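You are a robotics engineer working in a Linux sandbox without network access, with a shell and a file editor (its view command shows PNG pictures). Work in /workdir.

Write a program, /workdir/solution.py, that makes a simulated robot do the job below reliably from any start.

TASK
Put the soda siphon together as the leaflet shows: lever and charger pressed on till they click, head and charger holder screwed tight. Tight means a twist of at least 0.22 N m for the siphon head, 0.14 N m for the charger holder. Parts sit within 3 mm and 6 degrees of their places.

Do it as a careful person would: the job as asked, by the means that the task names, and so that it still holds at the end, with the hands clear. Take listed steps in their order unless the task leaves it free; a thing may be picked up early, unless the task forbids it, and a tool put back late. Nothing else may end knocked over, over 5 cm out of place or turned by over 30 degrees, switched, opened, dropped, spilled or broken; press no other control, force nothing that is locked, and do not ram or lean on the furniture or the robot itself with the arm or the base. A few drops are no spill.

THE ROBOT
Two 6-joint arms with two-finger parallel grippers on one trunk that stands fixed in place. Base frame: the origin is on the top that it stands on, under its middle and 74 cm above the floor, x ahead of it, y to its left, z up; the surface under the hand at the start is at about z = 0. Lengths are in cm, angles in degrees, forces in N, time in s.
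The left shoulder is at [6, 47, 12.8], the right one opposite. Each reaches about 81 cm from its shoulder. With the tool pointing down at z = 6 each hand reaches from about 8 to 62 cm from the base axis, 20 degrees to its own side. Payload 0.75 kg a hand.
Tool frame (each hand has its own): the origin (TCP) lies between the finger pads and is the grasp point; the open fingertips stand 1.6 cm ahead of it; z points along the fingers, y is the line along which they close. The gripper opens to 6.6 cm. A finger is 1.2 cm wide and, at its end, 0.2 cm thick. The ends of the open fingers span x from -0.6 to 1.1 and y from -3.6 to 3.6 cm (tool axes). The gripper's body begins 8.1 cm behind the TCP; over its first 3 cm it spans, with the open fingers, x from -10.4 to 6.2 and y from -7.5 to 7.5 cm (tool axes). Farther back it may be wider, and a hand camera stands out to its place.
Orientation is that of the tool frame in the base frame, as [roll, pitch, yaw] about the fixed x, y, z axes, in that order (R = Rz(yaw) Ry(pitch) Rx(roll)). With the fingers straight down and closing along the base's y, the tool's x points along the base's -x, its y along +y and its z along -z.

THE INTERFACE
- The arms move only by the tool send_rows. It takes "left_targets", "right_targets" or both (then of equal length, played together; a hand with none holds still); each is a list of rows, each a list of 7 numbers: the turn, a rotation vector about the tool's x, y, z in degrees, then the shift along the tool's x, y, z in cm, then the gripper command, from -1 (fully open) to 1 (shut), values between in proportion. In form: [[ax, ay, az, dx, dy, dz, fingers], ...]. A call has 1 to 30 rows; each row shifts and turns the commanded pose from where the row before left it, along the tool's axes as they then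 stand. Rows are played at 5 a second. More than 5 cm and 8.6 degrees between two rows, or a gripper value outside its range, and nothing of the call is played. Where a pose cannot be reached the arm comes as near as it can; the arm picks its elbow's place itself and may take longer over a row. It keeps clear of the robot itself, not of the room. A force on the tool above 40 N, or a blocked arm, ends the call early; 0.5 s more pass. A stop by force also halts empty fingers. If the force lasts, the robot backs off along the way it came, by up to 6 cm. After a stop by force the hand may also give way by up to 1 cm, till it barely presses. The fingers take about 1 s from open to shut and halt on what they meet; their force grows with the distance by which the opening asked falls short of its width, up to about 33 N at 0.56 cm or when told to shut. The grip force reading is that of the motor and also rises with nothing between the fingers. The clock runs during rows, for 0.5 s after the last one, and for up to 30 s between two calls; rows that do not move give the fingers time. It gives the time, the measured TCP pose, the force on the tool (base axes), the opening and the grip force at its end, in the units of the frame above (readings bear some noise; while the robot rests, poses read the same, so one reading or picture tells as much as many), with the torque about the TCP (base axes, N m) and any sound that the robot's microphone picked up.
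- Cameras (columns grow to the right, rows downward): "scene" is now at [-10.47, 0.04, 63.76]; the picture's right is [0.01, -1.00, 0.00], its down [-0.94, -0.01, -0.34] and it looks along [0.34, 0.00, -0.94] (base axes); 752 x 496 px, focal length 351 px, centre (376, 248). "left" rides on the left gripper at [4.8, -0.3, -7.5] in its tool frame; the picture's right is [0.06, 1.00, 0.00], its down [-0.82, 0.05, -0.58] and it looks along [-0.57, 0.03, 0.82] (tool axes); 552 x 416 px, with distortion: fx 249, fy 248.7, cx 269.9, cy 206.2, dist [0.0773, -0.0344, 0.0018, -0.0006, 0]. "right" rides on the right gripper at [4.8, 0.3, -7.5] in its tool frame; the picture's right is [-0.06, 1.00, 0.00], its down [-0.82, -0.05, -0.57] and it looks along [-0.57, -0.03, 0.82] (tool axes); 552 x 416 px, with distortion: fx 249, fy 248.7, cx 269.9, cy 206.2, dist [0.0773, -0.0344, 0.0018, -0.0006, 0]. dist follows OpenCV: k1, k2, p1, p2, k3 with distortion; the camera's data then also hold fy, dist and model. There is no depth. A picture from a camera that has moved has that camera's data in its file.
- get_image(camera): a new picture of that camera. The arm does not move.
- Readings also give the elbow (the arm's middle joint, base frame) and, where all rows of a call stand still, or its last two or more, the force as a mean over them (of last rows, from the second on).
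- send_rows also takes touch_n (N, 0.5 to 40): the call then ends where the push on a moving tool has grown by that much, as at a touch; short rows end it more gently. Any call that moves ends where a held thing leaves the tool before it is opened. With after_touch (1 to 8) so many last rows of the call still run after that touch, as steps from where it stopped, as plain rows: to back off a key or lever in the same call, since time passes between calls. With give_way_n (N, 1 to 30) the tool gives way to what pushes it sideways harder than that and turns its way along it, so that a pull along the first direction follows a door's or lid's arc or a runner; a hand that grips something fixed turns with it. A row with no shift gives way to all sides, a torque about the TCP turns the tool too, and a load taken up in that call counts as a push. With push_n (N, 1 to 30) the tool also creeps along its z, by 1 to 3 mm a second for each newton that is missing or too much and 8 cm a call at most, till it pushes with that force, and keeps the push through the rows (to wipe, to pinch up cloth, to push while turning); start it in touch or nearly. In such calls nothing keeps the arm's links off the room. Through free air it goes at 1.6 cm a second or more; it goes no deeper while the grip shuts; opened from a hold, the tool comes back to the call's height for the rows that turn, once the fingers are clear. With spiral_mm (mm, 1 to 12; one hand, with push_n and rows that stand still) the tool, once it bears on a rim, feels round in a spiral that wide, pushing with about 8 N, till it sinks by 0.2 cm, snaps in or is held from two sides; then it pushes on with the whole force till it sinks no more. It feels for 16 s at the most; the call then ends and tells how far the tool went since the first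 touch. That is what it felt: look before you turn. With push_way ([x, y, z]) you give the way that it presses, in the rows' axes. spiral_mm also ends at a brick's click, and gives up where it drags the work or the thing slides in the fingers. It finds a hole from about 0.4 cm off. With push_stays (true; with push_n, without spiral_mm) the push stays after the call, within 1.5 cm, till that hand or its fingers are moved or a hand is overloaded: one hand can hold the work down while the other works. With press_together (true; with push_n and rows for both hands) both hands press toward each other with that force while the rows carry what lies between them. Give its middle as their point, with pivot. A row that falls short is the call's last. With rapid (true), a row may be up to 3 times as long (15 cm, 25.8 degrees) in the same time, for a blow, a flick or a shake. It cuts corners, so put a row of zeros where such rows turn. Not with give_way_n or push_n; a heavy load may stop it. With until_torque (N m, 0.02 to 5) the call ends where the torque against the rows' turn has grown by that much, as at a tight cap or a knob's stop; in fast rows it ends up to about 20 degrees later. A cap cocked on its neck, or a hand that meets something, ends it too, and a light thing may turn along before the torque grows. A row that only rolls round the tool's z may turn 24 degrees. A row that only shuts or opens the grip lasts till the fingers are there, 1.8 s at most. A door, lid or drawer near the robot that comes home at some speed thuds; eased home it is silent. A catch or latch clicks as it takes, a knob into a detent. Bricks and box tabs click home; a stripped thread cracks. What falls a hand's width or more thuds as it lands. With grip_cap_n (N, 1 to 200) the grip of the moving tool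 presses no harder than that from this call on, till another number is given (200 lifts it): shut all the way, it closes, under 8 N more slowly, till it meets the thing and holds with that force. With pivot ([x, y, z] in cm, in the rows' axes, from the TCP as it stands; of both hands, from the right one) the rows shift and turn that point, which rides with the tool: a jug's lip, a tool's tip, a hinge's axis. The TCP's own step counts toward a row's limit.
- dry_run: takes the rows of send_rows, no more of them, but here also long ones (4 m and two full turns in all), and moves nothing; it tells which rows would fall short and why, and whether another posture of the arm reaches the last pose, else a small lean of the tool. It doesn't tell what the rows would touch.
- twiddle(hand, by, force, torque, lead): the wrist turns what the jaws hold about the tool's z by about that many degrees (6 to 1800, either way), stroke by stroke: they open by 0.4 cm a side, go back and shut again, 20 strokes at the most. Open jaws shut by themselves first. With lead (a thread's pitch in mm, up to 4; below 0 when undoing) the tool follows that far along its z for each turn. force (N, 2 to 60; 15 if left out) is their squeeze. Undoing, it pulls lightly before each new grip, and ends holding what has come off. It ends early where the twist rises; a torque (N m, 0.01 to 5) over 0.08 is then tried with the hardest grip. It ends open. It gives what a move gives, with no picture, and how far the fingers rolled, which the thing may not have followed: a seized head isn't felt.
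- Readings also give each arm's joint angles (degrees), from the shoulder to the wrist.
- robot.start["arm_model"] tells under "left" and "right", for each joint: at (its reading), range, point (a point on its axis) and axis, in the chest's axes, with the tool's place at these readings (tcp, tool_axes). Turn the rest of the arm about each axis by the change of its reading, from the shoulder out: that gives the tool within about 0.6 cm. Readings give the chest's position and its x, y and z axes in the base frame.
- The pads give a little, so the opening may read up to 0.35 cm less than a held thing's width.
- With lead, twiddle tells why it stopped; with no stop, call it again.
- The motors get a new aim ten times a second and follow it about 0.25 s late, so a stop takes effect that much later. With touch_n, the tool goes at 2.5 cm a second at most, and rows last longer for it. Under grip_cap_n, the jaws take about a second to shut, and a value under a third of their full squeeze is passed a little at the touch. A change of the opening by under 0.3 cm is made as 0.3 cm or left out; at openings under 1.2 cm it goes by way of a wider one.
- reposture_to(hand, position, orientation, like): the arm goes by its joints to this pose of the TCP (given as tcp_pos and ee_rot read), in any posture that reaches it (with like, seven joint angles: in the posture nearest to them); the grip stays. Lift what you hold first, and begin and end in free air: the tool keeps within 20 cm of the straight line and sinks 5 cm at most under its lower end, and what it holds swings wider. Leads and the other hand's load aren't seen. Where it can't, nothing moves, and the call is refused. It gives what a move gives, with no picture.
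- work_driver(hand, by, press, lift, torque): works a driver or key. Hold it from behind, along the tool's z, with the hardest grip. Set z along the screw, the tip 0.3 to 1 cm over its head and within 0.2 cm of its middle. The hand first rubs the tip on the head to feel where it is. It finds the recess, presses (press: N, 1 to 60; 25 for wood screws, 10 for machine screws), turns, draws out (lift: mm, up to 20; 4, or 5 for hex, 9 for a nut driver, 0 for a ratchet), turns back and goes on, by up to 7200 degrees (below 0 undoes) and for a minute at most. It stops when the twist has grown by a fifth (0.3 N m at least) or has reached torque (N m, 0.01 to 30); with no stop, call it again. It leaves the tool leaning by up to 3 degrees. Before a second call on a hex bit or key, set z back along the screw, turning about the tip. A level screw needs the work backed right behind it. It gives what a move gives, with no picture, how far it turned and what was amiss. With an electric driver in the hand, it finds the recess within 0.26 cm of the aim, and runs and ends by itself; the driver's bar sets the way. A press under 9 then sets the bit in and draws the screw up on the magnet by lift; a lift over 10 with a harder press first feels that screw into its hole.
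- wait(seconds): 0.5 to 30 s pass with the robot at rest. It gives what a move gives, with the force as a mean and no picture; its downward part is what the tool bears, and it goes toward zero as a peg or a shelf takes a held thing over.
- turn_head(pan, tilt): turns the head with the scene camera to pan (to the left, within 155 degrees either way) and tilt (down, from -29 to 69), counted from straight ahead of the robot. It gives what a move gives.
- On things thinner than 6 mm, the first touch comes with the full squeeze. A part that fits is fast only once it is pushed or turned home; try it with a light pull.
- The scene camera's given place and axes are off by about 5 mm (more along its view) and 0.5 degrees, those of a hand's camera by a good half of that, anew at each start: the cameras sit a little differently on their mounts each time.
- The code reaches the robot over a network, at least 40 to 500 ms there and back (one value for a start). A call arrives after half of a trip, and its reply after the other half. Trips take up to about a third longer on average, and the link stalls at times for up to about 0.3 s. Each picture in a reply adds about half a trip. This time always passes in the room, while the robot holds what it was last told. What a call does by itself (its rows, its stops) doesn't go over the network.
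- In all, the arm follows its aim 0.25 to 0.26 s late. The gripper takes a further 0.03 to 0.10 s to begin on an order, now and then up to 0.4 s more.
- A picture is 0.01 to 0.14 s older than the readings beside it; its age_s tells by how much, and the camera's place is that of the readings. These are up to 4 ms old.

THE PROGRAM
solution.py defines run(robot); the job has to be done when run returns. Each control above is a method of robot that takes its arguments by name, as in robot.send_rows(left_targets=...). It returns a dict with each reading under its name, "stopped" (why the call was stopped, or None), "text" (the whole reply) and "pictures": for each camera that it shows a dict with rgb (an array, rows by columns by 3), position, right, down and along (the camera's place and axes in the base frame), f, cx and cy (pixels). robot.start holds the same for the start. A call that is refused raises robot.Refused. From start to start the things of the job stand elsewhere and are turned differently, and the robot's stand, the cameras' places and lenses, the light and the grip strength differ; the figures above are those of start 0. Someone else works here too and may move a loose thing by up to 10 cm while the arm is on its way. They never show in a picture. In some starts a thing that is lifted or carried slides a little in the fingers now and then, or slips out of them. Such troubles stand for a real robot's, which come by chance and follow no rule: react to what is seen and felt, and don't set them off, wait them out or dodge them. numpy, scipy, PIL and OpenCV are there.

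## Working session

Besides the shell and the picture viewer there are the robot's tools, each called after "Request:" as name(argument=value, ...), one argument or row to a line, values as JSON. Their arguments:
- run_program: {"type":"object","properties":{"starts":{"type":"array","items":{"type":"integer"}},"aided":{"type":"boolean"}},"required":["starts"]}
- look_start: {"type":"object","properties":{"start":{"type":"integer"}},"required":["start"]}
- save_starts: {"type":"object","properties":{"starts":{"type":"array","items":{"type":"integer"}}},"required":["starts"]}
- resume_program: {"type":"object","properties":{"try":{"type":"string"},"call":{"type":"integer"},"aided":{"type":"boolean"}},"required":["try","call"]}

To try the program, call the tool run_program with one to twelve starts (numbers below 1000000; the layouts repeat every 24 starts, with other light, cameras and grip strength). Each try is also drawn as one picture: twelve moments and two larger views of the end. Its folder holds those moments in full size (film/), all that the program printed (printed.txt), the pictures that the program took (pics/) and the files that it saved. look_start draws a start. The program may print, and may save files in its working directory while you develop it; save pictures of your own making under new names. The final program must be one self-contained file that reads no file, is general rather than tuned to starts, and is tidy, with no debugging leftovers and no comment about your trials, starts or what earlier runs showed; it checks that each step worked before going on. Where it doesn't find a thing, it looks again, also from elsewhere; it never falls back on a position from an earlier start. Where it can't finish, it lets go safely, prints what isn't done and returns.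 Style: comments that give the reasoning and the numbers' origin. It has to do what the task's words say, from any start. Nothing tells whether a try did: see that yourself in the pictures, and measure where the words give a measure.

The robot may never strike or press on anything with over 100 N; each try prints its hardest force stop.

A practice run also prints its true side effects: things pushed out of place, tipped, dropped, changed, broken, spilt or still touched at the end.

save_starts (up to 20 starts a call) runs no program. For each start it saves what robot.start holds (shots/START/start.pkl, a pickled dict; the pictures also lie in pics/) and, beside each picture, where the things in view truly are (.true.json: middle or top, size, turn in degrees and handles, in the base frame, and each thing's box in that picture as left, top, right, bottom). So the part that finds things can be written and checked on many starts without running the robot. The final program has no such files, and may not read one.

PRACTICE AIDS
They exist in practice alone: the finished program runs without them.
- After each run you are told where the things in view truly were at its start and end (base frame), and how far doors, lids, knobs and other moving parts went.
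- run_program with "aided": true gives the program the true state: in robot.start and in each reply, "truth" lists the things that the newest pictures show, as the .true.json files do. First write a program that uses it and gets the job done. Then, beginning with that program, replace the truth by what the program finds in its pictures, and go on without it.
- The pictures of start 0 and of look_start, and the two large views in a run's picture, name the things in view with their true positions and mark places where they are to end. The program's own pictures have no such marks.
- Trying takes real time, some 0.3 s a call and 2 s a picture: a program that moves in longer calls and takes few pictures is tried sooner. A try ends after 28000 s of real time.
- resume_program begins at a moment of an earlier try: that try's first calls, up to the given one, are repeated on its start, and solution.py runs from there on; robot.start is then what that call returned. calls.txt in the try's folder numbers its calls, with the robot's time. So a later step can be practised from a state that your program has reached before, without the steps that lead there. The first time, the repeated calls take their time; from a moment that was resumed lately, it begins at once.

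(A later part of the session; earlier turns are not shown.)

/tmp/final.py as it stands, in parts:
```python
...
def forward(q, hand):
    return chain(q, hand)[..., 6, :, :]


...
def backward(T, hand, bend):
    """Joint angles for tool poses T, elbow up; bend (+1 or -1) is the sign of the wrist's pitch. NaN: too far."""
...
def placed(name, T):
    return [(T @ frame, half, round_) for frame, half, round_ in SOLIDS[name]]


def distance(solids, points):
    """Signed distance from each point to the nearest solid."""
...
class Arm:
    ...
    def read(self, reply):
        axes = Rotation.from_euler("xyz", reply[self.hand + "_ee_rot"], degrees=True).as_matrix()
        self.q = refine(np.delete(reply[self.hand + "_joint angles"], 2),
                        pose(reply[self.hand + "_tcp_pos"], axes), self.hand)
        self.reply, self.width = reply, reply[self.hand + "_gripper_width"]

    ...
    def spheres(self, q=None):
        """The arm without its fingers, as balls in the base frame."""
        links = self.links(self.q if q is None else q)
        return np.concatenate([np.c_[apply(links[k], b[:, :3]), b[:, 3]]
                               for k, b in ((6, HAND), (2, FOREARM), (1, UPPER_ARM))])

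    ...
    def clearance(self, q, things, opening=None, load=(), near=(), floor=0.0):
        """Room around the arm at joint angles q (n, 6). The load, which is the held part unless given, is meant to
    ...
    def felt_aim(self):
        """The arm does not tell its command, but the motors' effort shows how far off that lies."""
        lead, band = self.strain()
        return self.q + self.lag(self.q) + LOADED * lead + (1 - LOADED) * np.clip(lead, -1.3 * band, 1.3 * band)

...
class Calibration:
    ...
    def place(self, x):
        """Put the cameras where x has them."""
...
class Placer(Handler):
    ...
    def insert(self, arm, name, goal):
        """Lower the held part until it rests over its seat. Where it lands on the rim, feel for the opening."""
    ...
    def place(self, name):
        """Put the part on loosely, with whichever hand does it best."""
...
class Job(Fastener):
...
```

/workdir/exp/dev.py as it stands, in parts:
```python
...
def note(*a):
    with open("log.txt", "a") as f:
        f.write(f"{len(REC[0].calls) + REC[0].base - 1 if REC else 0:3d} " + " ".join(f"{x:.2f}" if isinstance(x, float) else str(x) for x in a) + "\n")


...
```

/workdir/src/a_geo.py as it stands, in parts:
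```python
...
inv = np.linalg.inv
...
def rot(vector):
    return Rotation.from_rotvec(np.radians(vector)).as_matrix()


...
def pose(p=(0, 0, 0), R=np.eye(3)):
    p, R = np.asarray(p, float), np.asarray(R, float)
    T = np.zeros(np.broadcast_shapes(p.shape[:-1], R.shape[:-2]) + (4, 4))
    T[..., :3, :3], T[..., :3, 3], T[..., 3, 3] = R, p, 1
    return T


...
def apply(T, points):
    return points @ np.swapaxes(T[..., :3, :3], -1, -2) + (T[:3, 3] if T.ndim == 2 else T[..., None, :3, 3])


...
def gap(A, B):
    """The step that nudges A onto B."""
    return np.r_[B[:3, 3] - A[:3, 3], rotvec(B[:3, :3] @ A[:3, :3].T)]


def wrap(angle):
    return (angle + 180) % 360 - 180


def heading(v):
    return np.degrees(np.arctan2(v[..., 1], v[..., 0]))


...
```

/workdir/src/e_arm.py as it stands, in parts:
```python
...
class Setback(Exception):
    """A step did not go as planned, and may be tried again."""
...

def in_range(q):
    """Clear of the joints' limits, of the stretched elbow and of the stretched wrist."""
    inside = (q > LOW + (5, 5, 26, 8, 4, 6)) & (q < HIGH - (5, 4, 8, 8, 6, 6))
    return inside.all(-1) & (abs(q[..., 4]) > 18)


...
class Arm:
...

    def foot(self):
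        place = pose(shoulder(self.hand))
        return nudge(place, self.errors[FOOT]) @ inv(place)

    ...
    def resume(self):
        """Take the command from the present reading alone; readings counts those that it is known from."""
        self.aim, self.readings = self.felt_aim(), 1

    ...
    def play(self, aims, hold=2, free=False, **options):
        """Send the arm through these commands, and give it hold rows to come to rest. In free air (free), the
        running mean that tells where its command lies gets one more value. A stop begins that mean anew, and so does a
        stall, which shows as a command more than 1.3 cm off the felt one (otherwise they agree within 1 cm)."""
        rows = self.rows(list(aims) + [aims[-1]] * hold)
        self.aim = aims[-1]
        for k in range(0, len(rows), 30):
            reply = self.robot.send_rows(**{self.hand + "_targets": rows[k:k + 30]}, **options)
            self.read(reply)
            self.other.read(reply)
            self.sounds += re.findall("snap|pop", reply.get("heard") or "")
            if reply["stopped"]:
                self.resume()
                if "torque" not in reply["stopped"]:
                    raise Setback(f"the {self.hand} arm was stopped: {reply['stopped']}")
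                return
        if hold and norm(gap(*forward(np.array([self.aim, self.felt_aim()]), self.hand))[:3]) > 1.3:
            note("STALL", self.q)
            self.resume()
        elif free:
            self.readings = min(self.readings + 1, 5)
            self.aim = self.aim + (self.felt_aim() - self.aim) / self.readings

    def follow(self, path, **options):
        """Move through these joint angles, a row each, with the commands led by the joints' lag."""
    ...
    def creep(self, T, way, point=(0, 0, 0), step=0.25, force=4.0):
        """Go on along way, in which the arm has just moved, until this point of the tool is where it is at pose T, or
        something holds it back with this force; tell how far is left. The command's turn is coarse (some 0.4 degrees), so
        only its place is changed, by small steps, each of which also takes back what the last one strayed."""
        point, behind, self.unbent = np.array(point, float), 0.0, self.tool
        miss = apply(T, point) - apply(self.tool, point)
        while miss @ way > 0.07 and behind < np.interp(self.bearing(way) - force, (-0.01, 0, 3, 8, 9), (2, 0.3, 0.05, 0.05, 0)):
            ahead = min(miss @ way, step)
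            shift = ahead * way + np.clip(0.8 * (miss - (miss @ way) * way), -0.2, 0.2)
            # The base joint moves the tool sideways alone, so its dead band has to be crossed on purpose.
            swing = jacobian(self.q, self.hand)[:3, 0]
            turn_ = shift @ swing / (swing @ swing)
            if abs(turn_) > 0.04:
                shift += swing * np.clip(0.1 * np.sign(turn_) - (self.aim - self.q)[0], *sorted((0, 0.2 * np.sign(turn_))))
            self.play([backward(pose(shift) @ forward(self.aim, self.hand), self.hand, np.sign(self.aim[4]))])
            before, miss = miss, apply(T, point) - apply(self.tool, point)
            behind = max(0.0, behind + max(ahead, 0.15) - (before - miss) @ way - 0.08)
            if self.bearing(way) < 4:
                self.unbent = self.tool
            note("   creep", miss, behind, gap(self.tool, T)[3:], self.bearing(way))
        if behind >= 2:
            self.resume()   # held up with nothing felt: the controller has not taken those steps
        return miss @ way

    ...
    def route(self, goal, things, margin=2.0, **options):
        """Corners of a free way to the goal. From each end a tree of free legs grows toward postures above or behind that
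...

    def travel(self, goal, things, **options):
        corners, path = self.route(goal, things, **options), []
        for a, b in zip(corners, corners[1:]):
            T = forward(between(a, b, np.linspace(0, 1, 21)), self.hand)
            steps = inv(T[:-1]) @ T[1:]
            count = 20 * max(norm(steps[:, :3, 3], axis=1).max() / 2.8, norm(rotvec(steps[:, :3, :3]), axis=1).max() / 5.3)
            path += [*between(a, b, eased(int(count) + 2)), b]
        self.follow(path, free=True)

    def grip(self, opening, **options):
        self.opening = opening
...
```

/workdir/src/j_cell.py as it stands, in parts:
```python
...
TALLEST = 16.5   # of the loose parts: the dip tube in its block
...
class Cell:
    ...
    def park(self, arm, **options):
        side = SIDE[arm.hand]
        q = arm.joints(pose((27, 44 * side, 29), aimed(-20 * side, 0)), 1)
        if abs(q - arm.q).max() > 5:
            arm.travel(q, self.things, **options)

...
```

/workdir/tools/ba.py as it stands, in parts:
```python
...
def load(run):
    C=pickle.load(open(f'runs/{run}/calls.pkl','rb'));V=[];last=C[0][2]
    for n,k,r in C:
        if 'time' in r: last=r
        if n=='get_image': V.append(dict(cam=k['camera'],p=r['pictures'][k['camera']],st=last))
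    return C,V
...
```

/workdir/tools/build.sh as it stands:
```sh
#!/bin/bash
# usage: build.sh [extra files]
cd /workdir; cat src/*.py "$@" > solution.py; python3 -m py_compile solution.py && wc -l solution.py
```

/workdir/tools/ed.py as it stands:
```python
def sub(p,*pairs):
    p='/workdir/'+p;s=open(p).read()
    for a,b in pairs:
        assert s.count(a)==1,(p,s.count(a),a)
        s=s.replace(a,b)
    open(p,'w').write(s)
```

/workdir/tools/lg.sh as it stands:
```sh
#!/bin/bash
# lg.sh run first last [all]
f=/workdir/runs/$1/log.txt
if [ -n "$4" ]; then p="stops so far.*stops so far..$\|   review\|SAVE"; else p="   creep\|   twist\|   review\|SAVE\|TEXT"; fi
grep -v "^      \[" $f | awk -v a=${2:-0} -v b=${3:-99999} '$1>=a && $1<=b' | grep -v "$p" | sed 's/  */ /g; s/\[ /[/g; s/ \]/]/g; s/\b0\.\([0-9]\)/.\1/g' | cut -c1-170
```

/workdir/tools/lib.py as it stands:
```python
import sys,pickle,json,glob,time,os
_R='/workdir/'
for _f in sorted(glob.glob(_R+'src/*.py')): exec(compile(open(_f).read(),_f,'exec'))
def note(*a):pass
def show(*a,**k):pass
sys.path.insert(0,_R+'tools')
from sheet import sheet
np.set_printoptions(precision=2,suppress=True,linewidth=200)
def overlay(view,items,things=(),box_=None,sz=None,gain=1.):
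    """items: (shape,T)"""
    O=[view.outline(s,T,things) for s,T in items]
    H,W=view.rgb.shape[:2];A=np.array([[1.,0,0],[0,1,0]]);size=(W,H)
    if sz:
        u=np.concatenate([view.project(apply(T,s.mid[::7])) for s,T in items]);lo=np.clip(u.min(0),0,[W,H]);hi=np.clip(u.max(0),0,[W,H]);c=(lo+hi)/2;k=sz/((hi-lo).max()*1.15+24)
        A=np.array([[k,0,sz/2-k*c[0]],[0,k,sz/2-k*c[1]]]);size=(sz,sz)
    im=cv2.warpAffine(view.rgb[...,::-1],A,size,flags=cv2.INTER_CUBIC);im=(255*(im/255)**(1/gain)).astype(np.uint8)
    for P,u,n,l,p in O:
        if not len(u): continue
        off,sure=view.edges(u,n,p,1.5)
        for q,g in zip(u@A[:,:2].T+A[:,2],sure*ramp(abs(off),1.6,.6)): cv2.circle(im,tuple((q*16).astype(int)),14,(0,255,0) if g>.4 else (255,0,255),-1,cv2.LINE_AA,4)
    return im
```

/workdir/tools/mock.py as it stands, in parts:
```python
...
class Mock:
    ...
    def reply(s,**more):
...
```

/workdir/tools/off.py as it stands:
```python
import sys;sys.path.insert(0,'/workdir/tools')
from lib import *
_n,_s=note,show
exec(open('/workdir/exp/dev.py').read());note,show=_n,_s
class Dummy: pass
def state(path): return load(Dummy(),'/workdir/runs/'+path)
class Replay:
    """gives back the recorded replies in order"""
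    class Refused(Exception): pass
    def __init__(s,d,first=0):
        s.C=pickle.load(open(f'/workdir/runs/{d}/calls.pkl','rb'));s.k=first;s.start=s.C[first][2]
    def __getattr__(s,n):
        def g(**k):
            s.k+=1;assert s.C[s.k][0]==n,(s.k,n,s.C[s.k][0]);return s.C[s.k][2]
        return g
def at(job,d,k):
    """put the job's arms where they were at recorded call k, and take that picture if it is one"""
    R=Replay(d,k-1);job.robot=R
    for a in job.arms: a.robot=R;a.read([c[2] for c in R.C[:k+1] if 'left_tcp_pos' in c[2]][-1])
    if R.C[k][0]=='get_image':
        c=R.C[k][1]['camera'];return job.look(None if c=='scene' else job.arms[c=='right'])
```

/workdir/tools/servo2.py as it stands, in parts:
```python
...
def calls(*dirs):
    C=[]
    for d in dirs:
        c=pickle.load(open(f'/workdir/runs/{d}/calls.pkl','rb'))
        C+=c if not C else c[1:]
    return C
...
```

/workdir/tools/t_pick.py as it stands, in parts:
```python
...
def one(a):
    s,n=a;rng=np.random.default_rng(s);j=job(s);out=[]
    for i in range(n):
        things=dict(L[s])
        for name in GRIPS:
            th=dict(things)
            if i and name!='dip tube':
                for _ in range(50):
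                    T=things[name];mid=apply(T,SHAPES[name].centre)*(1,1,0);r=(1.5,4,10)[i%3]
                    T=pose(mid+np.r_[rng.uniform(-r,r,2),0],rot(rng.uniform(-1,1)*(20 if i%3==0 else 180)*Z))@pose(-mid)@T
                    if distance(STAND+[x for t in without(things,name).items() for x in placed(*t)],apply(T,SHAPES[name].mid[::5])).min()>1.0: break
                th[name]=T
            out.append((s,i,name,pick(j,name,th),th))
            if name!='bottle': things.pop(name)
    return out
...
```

View /workdir/runs/058_start210/film.png

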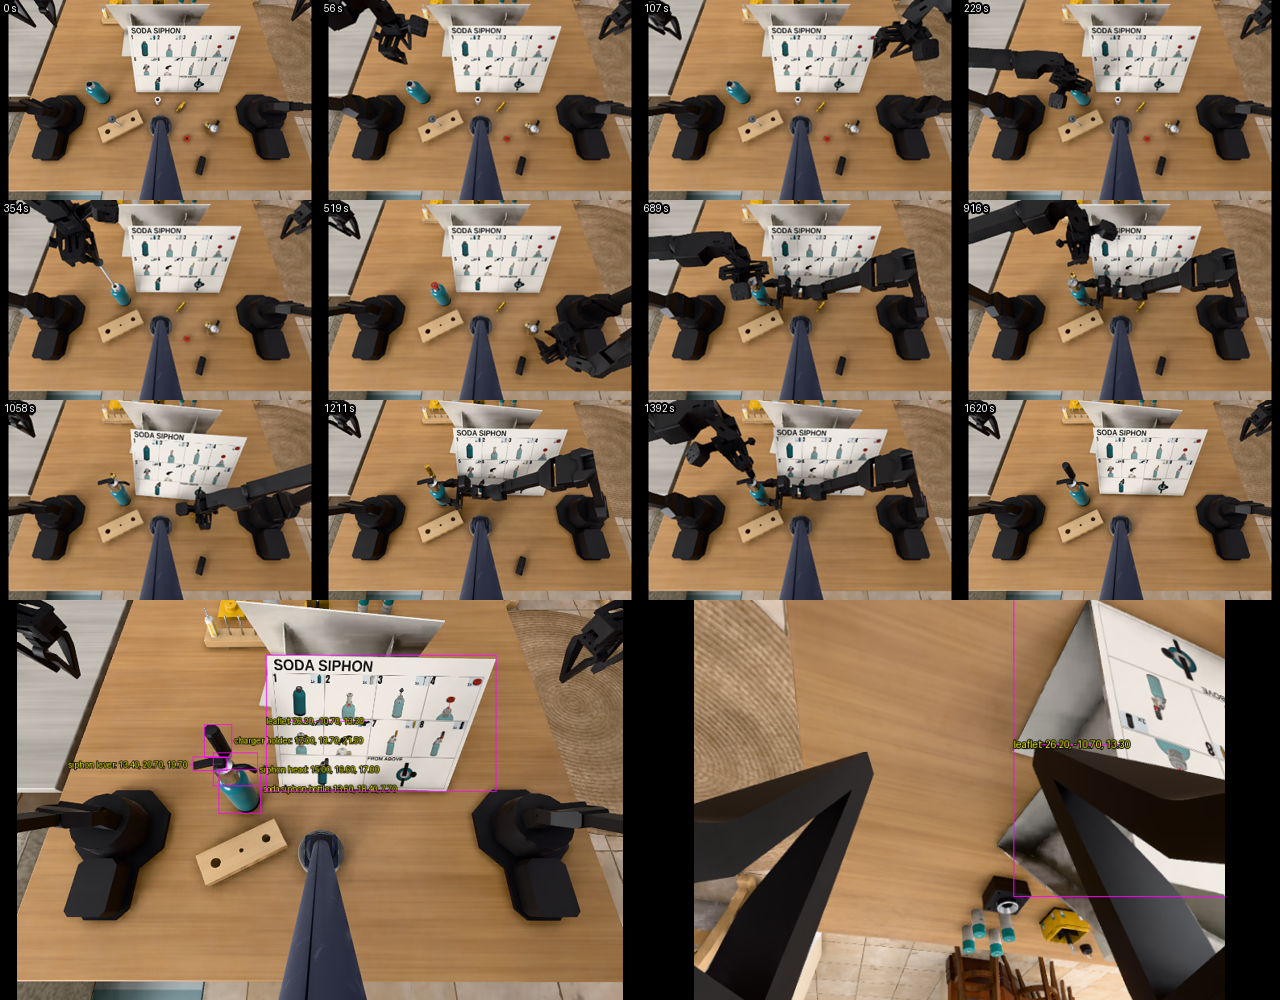

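```bash
cd /workdir; export OMP_NUM_THREADS=1 OPENBLAS_NUM_THREADS=1; cat > /tmp/t.py <<'EOF'
import sys;sys.path.insert(0,'/workdir/tools')
from off import *
d='058_start210';job=state(d+'/state_4_0.pkl');arm=job.arms[1]
C=pickle.load(open(f'/workdir/runs/{d}/calls.pkl','rb'))
L=job.things['leaflet'];print('leaflet',L[:3,3],heading(L[:3,1]))
for k in range(437,446):
    n,a,r=C[k]
    if n!='send_rows': continue
    h='right' if 'right_targets' in a else 'left'
    print(k,h,len(a[h+'_targets']),r['right_tcp_pos'],r['right_ee_rot'],r['right_joint angles'],r['right_force'],r['right_elbow'],r['stopped'])
k=next(k for k in range(437,446) if C[k][2].get('stopped'))
prev=[c[2] for c in C[:k] if 'right_tcp_pos' in c[2]][-1]
arm.read(prev);T=forward(arm.q,'right');b=np.sign(arm.q[4]);qp=arm.q
for i,row in enumerate(C[k][1]['right_targets']):
    T=T@pose(row[3:6],rot(row[:3]))
    q=min((backward(T,'right',s) for s in (1,-1)),key=lambda q:np.abs(wrap(q-qp)).max());qp=q
    S=arm.spheres(q);loc=apply(inv(L),S[:,:3]);dd=distance(placed('leaflet',L),S[:,:3])-S[:,3]
    print(i+1,T[:3,3].round(1),q.round(0),'room %.1f'%arm.clearance(q[None],job.things)[0],'leaf %.1f'%dd.min(),loc[dd.argmin()].round(1))
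EOF
python3 /tmp/t.py
```

```text
leaflet [18.01 -8.61  0.  ] -0.06674390194447853
438 right 4 [11.69, 17.64, 8.72] [-133.2, 88.8, -40.3] [81.5, 42.5, 0.0, 94.3, -15.8, -47.1, 9.8] [-0.7, -1.4, 1.5] [9.7, -22.61, 30.9] None
439 right 9 [11.63, 11.57, 9.43] [-124.4, 89.7, -31.6] [80.3, 34.7, 0.0, 110.3, -15.1, -55.7, 8.3] [1.3, 13.6, -10.1] [9.69, -25.3, 34.09] None
440 right 30 [33.54, -2.19, 34.98] [-112.7, 65.0, -52.3] [58.4, -5.0, 0.0, 104.6, -27.7, -0.1, 4.4] [4.1, 1.1, -6.4] [7.71, -44.22, 43.17] None
441 right 25 [34.09, -26.92, 21.7] [170.7, 15.4, -146.5] [29.6, -12.3, 0.0, 107.4, 10.9, 70.5, -7.5] [-8.5, -5.0, -4.6] [5.47, -47.29, 43.38] stopped in row 22 (right hand): the force on the tool passed its limit at 46 N (the readings are from after the stop); the commanded pose is now the measured one
442 right 4 [34.22, -26.93, 21.8] [170.6, 15.7, -146.7] [29.5, -12.2, 0.0, 107.3, 11.0, 70.3, -7.6] [0.0, 1.2, -1.6] [5.47, -47.29, 43.38] None
443 right 4 [34.22, -26.94, 21.81] [170.6, 15.7, -146.7] [29.4, -12.2, 0.0, 107.2, 11.0, 70.3, -7.6] [-0.2, 1.2, -2.0] [5.47, -47.29, 43.38] None
444 right 13 [33.28, -30.11, 30.23] [170.4, 15.7, -147.5] [24.5, -15.7, 0.0, 94.4, 11.6, 87.2, -8.4] [3.8, 2.6, -3.5] [3.78, -48.0, 43.3] None
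445 right 10 [27.15, -44.53, 28.66] [-176.6, -0.8, -161.4] [9.9, -26.3, 0.0, 104.3, -3.5, 102.3, -9.5] [9.8, 2.8, 6.2] [-1.79, -48.4, 42.29] None
1 [34.4 -2.8 34.4] [ 57.  -5. 104. -11.   2. -11.] room 3.4 leaf 3.4 [ 3.4 13.5 31.7]
2 [35.5 -3.7 33.7] [ 56.  -5. 104. -11.   5. -11.] room 2.9 leaf 2.9 [ 4.2 14.2 31.3]
3 [36.8 -5.  32.7] [ 54.  -5. 104. -10.   8. -11.] room 2.3 leaf 2.3 [ 5.4 14.9 30.8]
4 [38.3 -6.6 31.5] [ 52.  -5. 104.  -8.  12. -11.] room 1.8 leaf 1.8 [ 6.8 15.7 30.2]
5 [39.7 -8.7 30.1] [ 49.  -5. 103.  -6.  18. -12.] room 1.2 leaf 1.3 [ 8.6 16.5 29.6]
6 [ 40.9 -11.   28.6] [ 46.  -5. 103.  -3.  23. -12.] room -0.3 leaf 0.4 [10.5 17.1 28.9]
7 [ 41.7 -13.6  27.1] [ 43.  -5. 103.  -1.  29. -12.] room -1.7 leaf -0.2 [12.6 17.5 28.4]
8 [ 42.1 -16.1  25.7] [ 40.  -5. 103.   1.  35. -13.] room -3.0 leaf -0.7 [14.7 17.7 28. ]
9 [ 42.2 -18.4  24.6] [ 37.  -6. 103.   4.  41. -13.] room -4.0 leaf -0.9 [16.5 17.6 27.7]
10 [ 41.9 -20.4  23.7] [ 35.  -6. 103.   6.  46. -14.] room -4.7 leaf -0.9 [18.2 17.4 27.5]
11 [ 41.6 -22.   23.1] [ 33.  -6. 103.   7.  50. -14.] room -5.5 leaf -0.7 [19.5 17.1 27.5]
12 [ 41.2 -23.2  22.7] [ 31.  -6. 103.   9.  53. -14.] room -6.0 leaf -0.5 [20.5 16.9 27.5]
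13 [ 40.8 -24.   22.4] [ 30.  -7. 103.  10.  56. -15.] room -6.3 leaf -0.3 [21.2 16.7 27.5]
14 [ 40.5 -24.7  22.3] [ 29.  -7. 103.  10.  58. -15.] room -6.5 leaf -0.2 [21.8 16.5 27.6]
15 [ 40.3 -25.2  22.1] [ 28.  -7. 103.  11.  59. -15.] room -6.5 leaf -0.0 [22.2 16.3 27.6]
16 [ 40.3 -25.2  22.1] [ 28.  -7. 103.  11.  59. -15.] room -6.5 leaf -0.0 [22.2 16.3 27.6]
17 [ 39.3 -25.4  21.1] [ 28.  -7. 104.  11.  61. -14.] room -6.1 leaf -0.6 [22.3 15.5 27. ]
18 [ 37.6 -25.9  20.2] [ 29.  -8. 106.  10.  64. -13.] room -5.5 leaf -1.3 [25.3 21.2 27.8]
19 [ 35.2 -26.9  19. ] [ 30.  -8. 108.   8.  68. -12.] room -4.4 leaf -2.2 [25.7 19.4 26.9]
20 [ 32.7 -27.9  17.9] [ 31.  -9. 110.   7.  72. -10.] room -2.9 leaf -2.9 [25.3 18.8 26.2]
21 [ 31.1 -28.7  17.2] [ 32. -10. 112.   6.  75.  -9.] room -1.7 leaf -1.7 [25.6 17.6 25.6]
22 [ 30.3 -29.1  17. ] [ 32. -10. 113.   6.  77.  -9.] room -1.3 leaf -1.3 [17.4 18.2 29.4]
23 [ 30.3 -29.1  17. ] [ 32. -10. 113.   6.  77.  -9.] room -1.3 leaf -1.3 [17.4 18.2 29.4]
24 [ 30.3 -29.1  17. ] [ 32. -10. 113.   6.  77.  -9.] room -1.3 leaf -1.3 [17.4 18.2 29.4]
25 [ 30.3 -29.1  17. ] [ 32. -10. 113.   6.  77.  -9.] room -1.3 leaf -1.3 [17.4 18.2 29.4]
```

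```bash
cd /workdir; export OMP_NUM_THREADS=1 OPENBLAS_NUM_THREADS=1; cat > /tmp/t.py <<'EOF'
import sys;sys.path.insert(0,'/workdir/tools')
from off import *
d='058_start210';job=state(d+'/state_4_0.pkl');arm=job.arms[1]
C=pickle.load(open(f'/workdir/runs/{d}/calls.pkl','rb'))
print([l for l in C[440][2]['text'].split('\n') if not l.startswith(('left','chest','head'))])
arm.read(C[439][2]);T=forward(arm.felt_aim(),'right');qp=arm.q
for k in (440,441):
  for i,row in enumerate(C[k][1]['right_targets']):
    T=T@pose(row[3:6],rot(row[:3]))
    q=min((backward(T,'right',s) for s in (1,-1)),key=lambda q:np.abs(wrap(q-qp)).max());qp=q
    if i%2 or i>24: print(k,i+1,T[:3,3].round(1),q.round(0),np.round(row[:6],1),'room %.1f'%arm.clearance(q[None],job.things)[0])
  if k==440:
    arm.read(C[440][2]);print('measured',arm.q,gap(T,forward(arm.q,'right')))
print(C[439][2]['time'],C[440][2]['time'],C[441][2]['time'])
EOF
python3 /tmp/t.py
```

```text
['time: 990.4', 'right_tcp_pos: [33.54, -2.19, 34.98]', 'right_ee_rot: [-112.7, 65.0, -52.3]', 'right_force: [4.1, 1.1, -6.4]', 'right_torque: [0.13, -0.15, 0.14]', 'right_gripper_width: 6.59', 'right_grasp_force: 0.1', 'right_joint angles: [58.4, -5.0, 0.0, 104.6, -27.7, -0.1, 4.4]', 'right_elbow: [7.71, -44.22, 43.17]', "right hand out of reach, approached as far as the arm can: row 21 (row 21: the arm can't take that pose from this posture; short by 3.2 cm and 4.0 degrees)", "right joints allow a turn about the tool's z of: [360.0, -320.0]"]
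440 2 [12.1 11.9 16.7] [ 80.  26. 110. -15. -50.  10.] [ 0.3  0.1 -0.2 -2.6 -0.3  0.2] room 2.3
440 4 [12.5 11.6 20.3] [ 80.  21. 109. -16. -45.  11.] [ 0.2  0.1 -0.1 -1.1 -0.1 -0.1] room 3.3
440 6 [12.2 11.6 21. ] [ 80.  20. 109. -16. -44.  11.] [-0.2 -0.1  0.  -0.7  0.2  0. ] room 3.5
440 8 [11.7 11.4 23.2] [ 81.  17. 109. -17. -41.  13.] [-0.1 -0.1 -0.  -0.7  0.1 -0. ] room 5.0
440 10 [12.7 11.2 23.7] [ 80.  17. 109. -17. -40.  11.] [ 1.2  0.4 -1.4 -0.5 -1.1 -0.2] room 5.8
440 12 [14.8 10.7 25. ] [ 78.  14. 108. -18. -36.  10.] [ 1.4  0.7 -1.6 -0.7 -1.2 -0.3] room 6.3
440 14 [18.1  9.5 27.1] [ 75.  11. 107. -18. -30.   7.] [ 2.2  1.2 -2.4 -0.9 -2.  -0.6] room 5.6
440 16 [22.7  7.1 30.1] [ 70.   6. 107. -19. -22.   2.] [ 3.2  2.  -3.2 -1.  -2.9 -1. ] room 4.8
440 18 [28.   3.  33.8] [ 65.  -1. 105. -20. -11.  -3.] [ 3.8  2.8 -2.8 -0.6 -3.6 -1.5] room 4.9
440 20 [32.6 -2.5 37.3] [ 59.  -7. 104.  16.  -0. -39.] [ 3.9  3.   0.2 -0.2 -3.6 -1.8] room 6.0
440 22 [35.7 -8.2 40.3] [ 54. -13. 103. -22.   9.  -1.] [ 3.3  2.5  0.5  0.  -2.9 -1.7] room 8.3
440 24 [ 37.3 -12.8  42.3] [ 50. -17. 102. -22.  17.  -4.] [ 2.4  1.9 -1.5  0.2 -2.1 -1.3] room 8.2
440 26 [ 38.  -16.   43.5] [ 48. -20. 102. -23.  21.  -7.] [ 1.5  1.3 -0.9  0.3 -1.3 -0.8] room 8.2
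440 27 [ 38.2 -17.1  43.9] [ 47. -21. 101. -23.  23.  -8.] [ 1.1  1.1 -0.7  0.2 -1.  -0.6] room 8.2
440 28 [ 38.3 -18.1  44.2] [ 46. -22. 101. -23.  24.  -8.] [ 1.   0.9 -0.6  0.2 -0.9 -0.6] room 8.2
440 29 [ 38.3 -18.1  44.2] [ 46. -22. 101. -23.  24.  -8.] [-0.  0. -0.  0.  0.  0.] room 8.2
440 30 [ 38.8 -18.9  43.9] [ 45. -22. 101. -22.  26.  -9.] [ 0.5  1.8  0.9  0.8 -0.6  0. ] room 8.2
measured [ 58.41  -5.12 104.64 -27.7   -0.1    4.4 ] [-5.27 16.73 -8.89  8.14  3.04 21.7 ]
441 2 [ 40.1 -21.2  42.9] [ 42. -22. 100. -20.  30.  -9.] [ 0.7  2.9  1.2  1.2 -1.  -0. ] room 8.1
441 4 [ 41.6 -25.2  41.4] [ 36. -22.  99. -17.  38. -10.] [ 0.9  4.7  2.2  2.  -1.5 -0.1] room 7.9
441 6 [ 42.5 -30.7  39.2] [ 29. -22.  98. -12.  48. -12.] [ 0.6  5.9  3.2  2.5 -1.8 -0.2] room 7.6
441 8 [ 41.8 -36.2  37.2] [ 20. -22.  96.  -7.  60. -13.] [-0.2  5.8  3.6  2.4 -1.6 -0.3] room 7.1
441 10 [ 40.1 -40.3  35.7] [ 12. -22.  95.  -3.  71. -14.] [-0.8  4.4  3.   1.8 -1.1 -0.3] room 6.6
441 12 [ 38.4 -42.8  35. ] [  7. -22.  94.   1.  78. -15.] [-0.9  2.7  1.9  1.2 -0.6 -0.3] room 6.1
441 14 [ 37.3 -44.   34.7] [  4. -22.  93.   2.  83. -16.] [-0.6  1.5  1.1  0.6 -0.3 -0.2] room 5.9
441 16 [ 36.8 -44.4  34.6] [  3. -22.  93.   3.  84. -16.] [-0.  0.  0.  0.  0.  0.] room 5.8
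441 18 [ 34.2 -44.4  32.6] [  4. -24.  96.   1.  89. -14.] [-0.4  4.   0.1  1.9  0.6  0.3] room 4.9
441 20 [ 28.9 -44.8  30.2] [  7. -27. 102.  -1.  98. -12.] [-0.1  6.   0.2  2.8  0.6  0.5] room 4.8
441 22 [ 26.3 -45.2  29.3] [  8. -28. 105.  -3. 103. -11.] [0.1 2.  0.1 0.9 0.2 0.2] room 4.5
441 24 [ 26.3 -45.2  29.3] [  8. -28. 105.  -3. 103. -11.] [ 0.  0. -0.  0.  0.  0.] room 4.5
983.0 990.4 995.4
```

```bash
cd /workdir; grep -H "out of reach" runs/04[1-9]*/log.txt runs/05*/log.txt | sed 's#runs/##; s#/log.txt##; s/TEXT.*as far as the arm can//' | cut -c1-190 | head -50; grep -c STALL runs/04[1-9]*/log.txt runs/05*/log.txt | grep -v ":0" | sed 's#runs/##; s#/log.txt##' | tr '\n' ' '; cat runs/04[1-9]*/log.txt runs/05*/log.txt | grep TEXT | sed 's/^ *[0-9]* TEXT //; s/[-0-9.]\+/N/g' | cut -c1-150 | sort | uniq -c | sort -rn | head -30
```

```text
041_start19:1 041_start22:1 041_start23:1 041_start42:1 041_start59:1 042_start121:1 042_start123:2 042_start124:1 042_start125:1 042_start126:1 043_start131:2 043_start136:1 043_start139:2 046_start157:3 046_start161:1 049_start200:1 049_start202:1 051_start205:1 052_start207:1 058_start208:2 058_start209:1 058_start218:2 058_start219:1    1852 ['stops so far: N, the hardest at N N'] ['stops so far']
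    100 ['heard: snap'] ['heard']
     70 ['stopped in row N (left hand): the torque grew by the amount asked; the commanded pose is now the measured one'] []
     31 ['stopped in row N (right hand): the torque grew by the amount asked; the commanded pose is now the measured one'] []
      9 ['heard: snap', 'stops so far: N, the hardest at N N'] ['heard', 'stops so far']
      6 ['stops so far: N, the hardest at N N', 'stopped in row N (left hand): the torque grew by the amount asked; the commanded pose is now the measured one
      4 ['stops so far: N, the hardest at N N', 'stopped in row N (right hand): the force on the tool passed its limit at N N (the readings are from after the
      3 ['stops so far: N, the hardest at N N', 'stopped in row N (left hand): the force on the tool passed its limit at N N (the readings are from after the 
      3 ['stopped in row N (left hand): the held thing left the tool; the commanded pose is now the measured one'] []
      1 ['stopped in row N (left hand): the held thing left the tool; the commanded pose is now the measured one'] ['truth']
      1 ['heard: thud, thud'] ['heard']
      1 ['heard: thud'] ['heard']
      1 ['heard: thud', 'stopped in row N (right hand): the held thing left the tool; the commanded pose is now the measured one'] ['heard']
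```

```bash
cd /workdir; export OMP_NUM_THREADS=1; cat > tools/short.py <<'EOF'
import pickle,glob,sys,re,numpy as np
cross=0
for f in sorted(sum((glob.glob(f'/workdir/runs/{p}_*/calls.pkl') for p in sys.argv[1:]),[])):
    C=pickle.load(open(f,'rb'));last={};name=f.split('/')[-2]
    stalls={int(l.split()[0]) for l in open(f.replace('calls.pkl','log.txt')) if 'STALL' in l}
    for k,(n,a,r) in enumerate(C):
        if 'left_joint angles' not in r: continue
        for h in('left','right'):
            q=r[h+'_joint angles']
            if h in last and last[h][5]*q[5]<0: cross+=1
            last[h]=q
        odd=[l for l in r.get('text','').split('\n') if l.startswith(('left ','right ')) and 'joints allow' not in l]
        if odd or k in stalls:
            h='left' if 'left_targets' in a else 'right'
            print(name,k,'STALL'*(k in stalls),len(a.get(h+'_targets',[])),r[h+'_joint angles'],[o[:230] for o in odd],[x for x in r if 'reach' in x or 'short' in x])
print('crossings',cross)
EOF
python3 tools/short.py 049 058
```

```text
049_start200 470  30 [43.6, -11.9, 0.0, 128.5, -18.1, -0.8, 7.7] ["right hand out of reach, approached as far as the arm can: row 23 (row 23: the arm can't take that pose from this posture; short by 0.7 cm and 2.0 degrees)"] ['right hand out of reach, approached as far as the arm can']
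049_start200 471 STALL 17 [18.4, -29.0, 0.0, 130.2, 25.8, 55.3, -41.3] [] []
049_start202 354 STALL 4 [75.5, 4.6, 0.0, 93.0, -0.6, 80.9, -169.8] [] []
058_start208 664  30 [50.8, -5.7, 0.0, 120.9, -15.1, -1.2, 9.9] ["right hand out of reach, approached as far as the arm can: row 19 (row 19: the arm can't take that pose from this posture; short by 2.1 cm and 4.0 degrees)"] ['right hand out of reach, approached as far as the arm can']
058_start208 665 STALL 7 [50.7, -5.9, 0.0, 120.9, -19.6, -0.8, 14.7] ["right hand out of reach, approached as far as the arm can: row 1 (row 1: the arm can't take that pose from this posture; short by 1.3 cm and 2.0 degrees)"] ['right hand out of reach, approached as far as the arm can']
058_start208 667 STALL 23 [50.1, -6.2, 0.0, 120.9, -21.0, -0.5, 15.8] ["right hand out of reach, approached as far as the arm can: row 1 (row 1: the arm can't take that pose from this posture; short by 0.7 cm and 1.0 degrees)"] ['right hand out of reach, approached as far as the arm can']
058_start209 626  30 [48.1, 6.6, 0.0, 96.3, -43.9, -0.7, 30.1] ["left hand out of reach, approached as far as the arm can: row 23 (row 23: the arm can't take that pose from this posture; short by 0.9 cm and 2.0 degrees)"] ['left hand out of reach, approached as far as the arm can']
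058_start209 627 STALL 21 [20.5, -6.4, 0.0, 109.6, 12.2, 65.4, -39.9] [] []
058_start210 440  30 [58.4, -5.0, 0.0, 104.6, -27.7, -0.1, 4.4] ["right hand out of reach, approached as far as the arm can: row 21 (row 21: the arm can't take that pose from this posture; short by 3.2 cm and 4.0 degrees)"] ['right hand out of reach, approached as far as the arm can']
058_start218 544 STALL 3 [99.6, -16.2, 0.0, 152.2, 8.0, 45.6, -93.8] [] []
058_start218 545  3 [99.6, -16.2, 0.0, 152.2, 8.0, 45.6, -93.8] ["right hand out of reach, approached as far as the arm can: row 1 (row 1: the arm would meet the robot's body; short by 0.3 cm and 0.0 degrees)"] ['right hand out of reach, approached as far as the arm can']
058_start218 549 STALL 3 [99.6, -16.1, 0.0, 152.3, 8.0, 45.6, -93.8] [] []
058_start218 550  3 [99.6, -16.1, 0.0, 152.3, 8.0, 45.6, -93.8] ["right hand out of reach, approached as far as the arm can: row 1 (row 1: the arm would meet the robot's body; short by 0.3 cm and 0.0 degrees)"] ['right hand out of reach, approached as far as the arm can']
058_start218 551  3 [99.6, -16.1, 0.0, 152.3, 8.0, 45.6, -93.8] ["right hand out of reach, approached as far as the arm can: row 1 (row 1: the arm would meet the robot's body; short by 0.3 cm and 0.0 degrees)"] ['right hand out of reach, approached as far as the arm can']
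058_start219 508 STALL 4 [71.1, 63.3, 0.0, 50.2, 94.4, 89.2, -114.0] [] []
crossings 95
```

```bash
cd /workdir; export OMP_NUM_THREADS=1 OPENBLAS_NUM_THREADS=1; python3 - <<'EOF'
import sys; sys.path.insert(0,'/workdir/tools')
from ed import sub
sub('src/e_arm.py',
('''def in_range(q):
''','''def pitched(q, angle):
    return np.r_[q[:4], angle, q[5]]


def past_the_stretch(path):
    """The controller gets stuck if a row ends with the wrist stretched, so one row of the wrist alone jumps that place."""
    out = []
    for a, b in zip(path, path[1:]):
        if a[4] * b[4] < 0:
            out += [pitched(a, 4 * np.sign(q[4])) for q in (a, b)]
        out.append(pitched(b, np.copysign(max(abs(b[4]), 4), b[4])))
    return out


def in_range(q):
'''),
('''        running mean that tells where its command lies gets one more value. A stop begins that mean anew, and so does a
        stall, which shows as a command more than 1.3 cm off the felt one (otherwise they agree within 1 cm)."""
''','''        running mean that tells where its command lies gets one more value. That mean begins anew after a stop, a row that
        falls short, or a command more than 1.3 cm off the felt one (otherwise they agree within 1 cm)."""
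'''),
('''                    raise Setback(f"the {self.hand} arm was stopped: {reply['stopped']}")
                return
''','''                    raise Setback(f"the {self.hand} arm was stopped: {reply['stopped']}")
                return
            if "out of reach" in reply["text"]:   # rows count from the one before, so the rest would lead astray
                note("SHORT", self.q, aims[-1])
                self.resume()
                if abs(self.aim - aims[-1]).max() > 5:
                    raise Setback(f"the {self.hand} arm has fallen short")
                return
'''),
('''    def travel(self, goal, things, **options):
        corners, path = self.route(goal, things, **options), []
''','''    def travel(self, goal, things, **options):
        if abs(self.q[4]) < 3:   # no row leads out of a stretched wrist
            q = pitched(self.q, 4 * np.sign(goal[4]))
            T = forward(q, self.hand)
            self.read(self.robot.reposture_to(hand=self.hand, position=T[:3, 3].tolist(), like=np.insert(q, 2, 0).tolist(),
                                              orientation=Rotation.from_matrix(T[:3, :3]).as_euler("xyz", True).tolist()))
            self.resume()
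        corners, path = self.route(goal, things, **options), [self.q]
'''),
('''        self.follow(path, free=True)

    def grip''','''        self.follow(past_the_stretch(path), free=True)

    def grip'''))
EOF
cat > exp/m15.py <<'EOF'


def main(robot):
    job = Job(robot)
    job.things = {}
    rng = np.random.default_rng(1)
    for arm in job.arms:
        job.park(arm, floor=TALLEST)
    arm = job.arms[1]
    def pick(sign):
        while True:
            q = np.array([rng.uniform(0, 45), rng.uniform(-30, 0), rng.uniform(75, 110), rng.uniform(-50, 50), sign * rng.uniform(20, 60), rng.uniform(-40, 40)])
            if in_range(q) and arm.clearance(q[None], {}, floor=30)[0] > 2:
                return q
    for k in range(60):
        q = pick(-1 if k % 2 == 0 else 1)
        try:
            arm.travel(q, {}, floor=28 if k else 16)
        except Setback as s:
            note("SETBACK", s)
        note("cross", k, abs(arm.q - q).max(), arm.readings)
    for k in range(8):
        q = pick(-1 if k % 2 == 0 else 1)
        try:
            arm.follow(np.linspace(arm.q, pitched(arm.q, 0.2), 14)[1:])
        except Setback as s:
            note("SETBACK", s)
        note("stretched", arm.q)
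        try:
            arm.travel(q, {}, floor=28)
        except (Setback, robot.Refused) as s:
            note("SETBACK", s)
        note("out", k, abs(arm.q - q).max(), arm.readings)
    job.park(arm, floor=TALLEST)
EOF
tools/build.sh exp/dev.py exp/m15.py
```

```text
2470 solution.py
```

Request:
resume_program(
  try="058_start210",
  call=1,
)

```text
start 210: the program ran to its end; ended at 1 s after 0 calls; force stops 0; side effects: none; picture: runs/059_start210/film.png
truly, at the start (base frame, cm): soda siphon bottle middle [14.8, 28.3, 7.7], turned -180.0 degrees; neck tube middle [12.2, 1.2, 2.4], turned -33.0 degrees; dip tube middle [0.7, 17.8, 8.2], turned -63.0 degrees; gasket middle [-5.0, -11.8, 0.4], turned -75.0 degrees; siphon head middle [1.0, -23.5, 2.8], turned 51.0 degrees; soda charger middle [9.9, -9.7, 0.9], turned 138.0 degrees; charger holder middle [-15.7, -16.7, 1.4], turned 158.0 degrees
truly, at the end (base frame, cm): soda siphon bottle middle [14.8, 28.3, 7.7], turned -180.0 degrees; neck tube middle [12.2, 1.2, 2.4], turned -33.0 degrees; dip tube middle [0.7, 17.8, 8.2], turned -63.0 degrees; gasket middle [-5.0, -11.8, 0.4], turned -75.0 degrees; siphon head middle [1.0, -23.5, 2.8], turned 51.0 degrees; soda charger middle [9.9, -9.7, 0.9], turned 138.0 degrees; charger holder middle [-15.7, -16.7, 1.4], turned 158.0 degrees
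nit__
    self.arms = left, right = Arm(robot, "left", self.sounds), Arm(robot, "right", self.sounds)
                              ~~~^^^^^^^^^^^^^^^^^^^^^^^^^^^^
  File "solution.py", line 514, in __init__
    self.mount = inv(forward(self.q, hand)) @ given_pose(robot.start["pictures"][hand])
                                                         ~~~~~~~~~~~~~~~~~~~~~~~^^^^^^
KeyError: 'left'
```

```bash
cd /workdir; grep cross runs/059_start210/log.txt | awk '{printf "%s/%s ", $4,$5}'; echo; grep -v cross runs/059_start210/log.txt | cut -c1-250; python3 tools/short.py 059; grep -n -i repost runs/059_start210/calls.txt
```

```text
  0 Traceback (most recent call last):
  File "solution.py", line 2431, in run
    main(robot)
    ~~~~^^^^^^^
  File "solution.py", line 2440, in main
    job = Job(robot)
  File "solution.py", line 1439, in __init__
    self.arms = left, right = Arm(robot, "left", self.sounds), Arm(robot, "right", self.sounds)
                              ~~~^^^^^^^^^^^^^^^^^^^^^^^^^^^^
  File "solution.py", line 514, in __init__
    self.mount = inv(forward(self.q, hand)) @ given_pose(robot.start["pictures"][hand])
                                                         ~~~~~~~~~~~~~~~~~~~~~~~^^^^^^
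KeyError: 'left'

crossings 0
```

```bash
cd /workdir; sed -i 's#    job = Job(robot)#    job = load(robot, "/workdir/runs/058_start210/state_11_0.pkl")#' exp/m15.py; tools/build.sh exp/dev.py exp/m15.py; grep -m1 SAVE runs/058_start210/log.txt
```

```text
2470 solution.py
 55 SAVE 11_0
```

Request:
resume_program(
  try="058_start210",
  call=55,
)

```text
start 210: the program ran to its end; ended at 607 s after 100 calls; force stops 0; side effects: none; picture: runs/060_start210/film.png
truly, at the start (base frame, cm): soda siphon bottle middle [14.8, 28.3, 7.7], turned -180.0 degrees; neck tube middle [12.2, 1.2, 2.4], turned -33.0 degrees; dip tube middle [0.7, 17.8, 8.2], turned -63.0 degrees; gasket middle [-5.0, -11.8, 0.4], turned -75.0 degrees; siphon head middle [1.0, -23.5, 2.8], turned 51.0 degrees; soda charger middle [9.9, -9.7, 0.9], turned 138.0 degrees; charger holder middle [-15.7, -16.7, 1.4], turned 158.0 degrees
truly, at the end (base frame, cm): soda siphon bottle middle [14.8, 28.3, 7.7], turned -180.0 degrees; neck tube middle [12.2, 1.2, 2.4], turned -33.0 degrees; dip tube middle [0.7, 17.8, 8.2], turned -63.0 degrees; gasket middle [-5.0, -11.8, 0.4], turned -75.0 degrees; siphon head middle [1.0, -23.5, 2.8], turned 51.0 degrees; soda charger middle [9.9, -9.7, 0.9], turned 138.0 degrees; charger holder middle [-15.7, -16.7, 1.4], turned 158.0 degrees; leaflet middle [27.5, -8.8, 13.3], turned -90.0 degrees
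```

```bash
cd /workdir; grep cross runs/060_start210/log.txt | awk '{printf "%s/%s ", $4,$5}'; echo; grep -v cross runs/060_start210/log.txt | cut -c1-250; python3 tools/short.py 060; grep -n -i repost runs/060_start210/calls.txt
```

```text
0.51/5 0.71/5 0.83/5 0.31/5 0.58/5 45.01/1 0.58/2 0.71/3 0.61/4 0.26/5 0.27/5 0.61/5 0.27/5 0.28/5 1.20/5 0.29/5 0.55/5 0.29/5 0.37/5 0.81/5 0.52/5 0.19/5 0.37/5 0.35/5 0.35/5 0.58/5 0.39/5 0.46/5 0.40/5 0.29/5 0.44/5 0.44/5 0.50/5 0.50/5 0.29/5 0.90/5 0.14/5 0.33/5 0.62/5 1.51/5 0.68/5 0.30/5 0.43/5 0.40/5 0.56/5 0.52/5 1.10/5 0.50/5 0.39/5 2.42/5 0.31/5 0.25/5 0.28/5 0.93/5 0.20/5 0.30/5 0.59/5 0.91/5 0.45/5 0.43/5 
 63 SHORT [ 36.47 -14.71  95.18  -2.48  -0.49  30.22] [ 23.1  -27.75  96.92  27.88  44.43  33.21]
 63 SETBACK the right arm has fallen short
131 stretched [  8.52 -15.77  88.92  11.11   0.31 -31.89]
133 out 0 0.37 2
134 stretched [ 21.48 -11.23  88.68  46.31   0.1  -13.69]
136 out 1 0.93 2
137 stretched [ 35.89 -15.56  84.17 -15.38   0.01  31.12]
139 out 2 0.90 2
140 stretched [ 28.74 -21.63 100.03 -33.01  -0.1    7.29]
142 out 3 0.44 2
143 stretched [ 30.57 -16.3   89.38  21.73   0.41   0.13]
145 out 4 0.41 2
146 stretched [ 11.09 -17.92  94.26 -36.31  -0.29  -4.21]
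148 out 5 0.48 2
149 stretched [  4.41 -18.11  79.47   6.12   0.9  -30.18]
151 out 6 0.42 2
152 stretched [ 32.31 -13.53  90.39  41.34   0.11 -21.46]
154 out 7 0.31 2
060_start210 8  25 [36.5, -14.6, 0.0, 95.1, -2.5, -0.5, 30.2] ["right hand out of reach, approached as far as the arm can: row 10 (row 10: the arm can't take that pose from this posture; short by 1.5 cm and 5.0 degrees)"] ['right hand out of reach, approached as far as the arm can']
crossings 65
64:64 185.0 s reposture_to
132:132 534.2 s reposture_to
135:135 543.8 s reposture_to
138:138 553.0 s reposture_to
141:141 561.9 s reposture_to
144:144 571.1 s reposture_to
147:147 581.5 s reposture_to
150:150 589.5 s reposture_to
153:153 598.8 s reposture_to
```

```bash
cd /workdir; export OMP_NUM_THREADS=1 OPENBLAS_NUM_THREADS=1; cp bak/src_058/e_arm.py src/e_arm.py; python3 - <<'EOF'
import sys; sys.path.insert(0,'/workdir/tools')
from ed import sub
sub('src/e_arm.py',
('''        running mean that tells where its command lies gets one more value. A stop begins that mean anew, and so does a
        stall, which shows as a command more than 1.3 cm off the felt one (otherwise they agree within 1 cm)."""
''','''        running mean that tells where its command lies gets one more value. That mean begins anew after a stop, a row that
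        falls short, or a command more than 1.3 cm off the felt one (otherwise they agree within 1 cm)."""
'''),
('''                    raise Setback(f"the {self.hand} arm was stopped: {reply['stopped']}")
                return
''','''                    raise Setback(f"the {self.hand} arm was stopped: {reply['stopped']}")
                return
            if "out of reach" in reply["text"]:   # each row counts from the one before, so the rest would lead astray
                note("SHORT", self.q, aims[-1])
                self.resume()
                if abs(self.aim - aims[-1]).max() > 5 and not self.stretched():
                    raise Setback(f"the {self.hand} arm has fallen short")
                return
'''),
('''    def foot(self):
''','''    def stretched(self):
        """Whether the wrist is straight. The controller may get stuck there, and then no row leads out again."""
        return abs(self.q[4]) < 3

    def foot(self):
'''),
('''        self.follow(path, free=True)

    def grip''','''        self.follow(path, free=True)
        if self.stretched():   # bend it by its joint alone, and go on from there
            q = np.r_[self.q[:4], 6 * np.sign(goal[4]), self.q[5]]
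            T = forward(q, self.hand)
            self.read(self.robot.reposture_to(hand=self.hand, position=T[:3, 3].tolist(), like=np.insert(q, 2, 0).tolist(),
                                              orientation=Rotation.from_matrix(T[:3, :3]).as_euler("xyz", True).tolist()))
            self.resume()
            self.travel(goal, things, **options)

    def grip'''),
('''        if behind >= 2:
            self.resume()   # held up with nothing felt: the controller has not taken those steps
''',''''''))
sub('exp/m15.py',('pitched(arm.q, 0.2)','np.r_[arm.q[:4], 0.2, arm.q[5]]'),('range(60)','range(50)'))
EOF
grep -n "behind" src/e_arm.py; tools/lg.sh 058_start218 536 556 all | cut -c1-150;  tools/lg.sh 058_start219 470 520 all | grep -v "creep\|review"| cut -c1-150 | head -40
```

```text
255:        point, behind, self.unbent = np.array(point, float), 0.0, self.tool
257:        while miss @ way > 0.07 and behind < np.interp(self.bearing(way) - force, (-0.01, 0, 3, 8, 9), (2, 0.3, 0.05, 0.05, 0)):
267:            behind = max(0.0, behind + max(ahead, 0.15) - (before - miss) @ way - 0.08)
270:            note("   creep", miss, behind, gap(self.tool, T)[3:], self.bearing(way))
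287:        """Corners of a free way to the goal. From each end a tree of free legs grows toward postures above or behind that
536 sighted holder .74 [-.15 -.04 -.1 0. -0. .02]
536 sighted holder .75 [.02 .01 0. 0. -0. .01]
537 end for end -2.39
538 creep [-.03 -.01 -.62] .00 [-.14 .21 -.24] .81
539 creep [-.02 .04 -.42] .00 [-.14 .2 -.13] 1.04
540 creep [-.01 .08 -.4] .15 [-.09 .22 -.16] .86
541 creep [-.01 .1 -.38] .30 [-.06 .22 -.16] .95
542 creep [-.01 .12 -.37] .46 [-.03 .19 -.14] .37
543 creep [-.01 .14 -.35] .61 [-.02 .19 -.14] .12
544 STALL [99.58 -16.23 152.24 8.01 45.67 -93.79]
544 creep [-.01 .16 -.34] .77 [-0. .2 -.14] .39
545 creep [-.01 .17 -.33] .93 [.01 .2 -.14] .74
546 creep [-.02 .16 -.32] 1.09 [.04 .22 -.13] -.21
547 creep [-.02 .17 -.31] 1.25 [.06 .22 -.13] -.04
548 creep [-.02 .18 -.3] 1.41 [.05 .21 -.14] -.23
549 STALL [99.58 -16.14 152.28 8. 45.63 -93.8]
549 creep [-.02 .19 -.29] 1.57 [.1 .22 -.14] -.49
550 creep [-.02 .2 -.28] 1.73 [.11 .22 -.14] .09
551 creep [-.02 .2 -.28] 1.90 [.11 .22 -.14] -1.23
552 creep [-.02 .21 -.28] 2.06 [.13 .22 -.14] -.17
553 grip holder 2.57 32.60
555 in hand holder .65 .66 .66 [.02 -0. -.04 -.04 .15 .03] [.01 -0. -0. -.11 .13 .04]
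470 short .21 [3.91 -13.97 22.36] [3.98 -14.25 14.28]
471 push 6 10.14 [-1.2, 5.8, 15.9] [3.89 -13.96 22.34] []
472 push 8 9.15 [-.9, 1.7, 13.9] [3.88 -13.96 22.35] []
473 TEXT ['heard: snap'] ['heard']
473 push 10 11.20 [-.2, -1.4, 11.5] [3.85 -13.97 22.26] ['snap']
479 STEP place charger 1045.80
483 take charger 1.85 right [86.58 37.89 62.94 -8.86 75.18 45.12] [.99 -0. -.13] (0, 0, 3.5)
486 sighted charger .92 [.04 -.03 .03 0. -0. -.12]
488 sighted charger .92 [.01 .04 .02 -0. 0. .16]
488 sighted charger .92 [-.01 -.02 .03 -0. 0. -.06]
494 grip charger 1.66 32.90
496 in hand charger .87 .87 .88 [-.04 -.01 -.01 -.06 .13 -.04] [.01 0. -.01 -.08 .07 .01]
498 steady 2.30 left [64.93 63.46 50.2 92.49 94.94 -114.77]
501 flank 55 [-2.6 2.8]
503 flank 57 [-2.7 2.9]
508 STALL [71.06 63.27 50.23 94.38 89.25 -113.99]
508 held 5.96 32.40
511 in hand charger .77 .65 .65 [.02 .01 -.03 .02 .32 -.09] [.04 .01 -.06 -.02 .84 -.11]
511 vantages [[5.0, 5.0, -5.0], [2.5, -5.0, -5.0]] [162.38 155.7]
513 in hand charger .74 .61 .60 [-0. -0. -.01 0. -.14 .03] [-.02 -.01 -.01 .05 .33 .15]
515 in hand charger .72 .68 .63 [-.01 0. .01 -0. -.05 -.01] [-.04 0. .07 .03 .55 -0.]
516 sighted head .57 [-.14 -.24 .17 -0. 0. -.43]
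```

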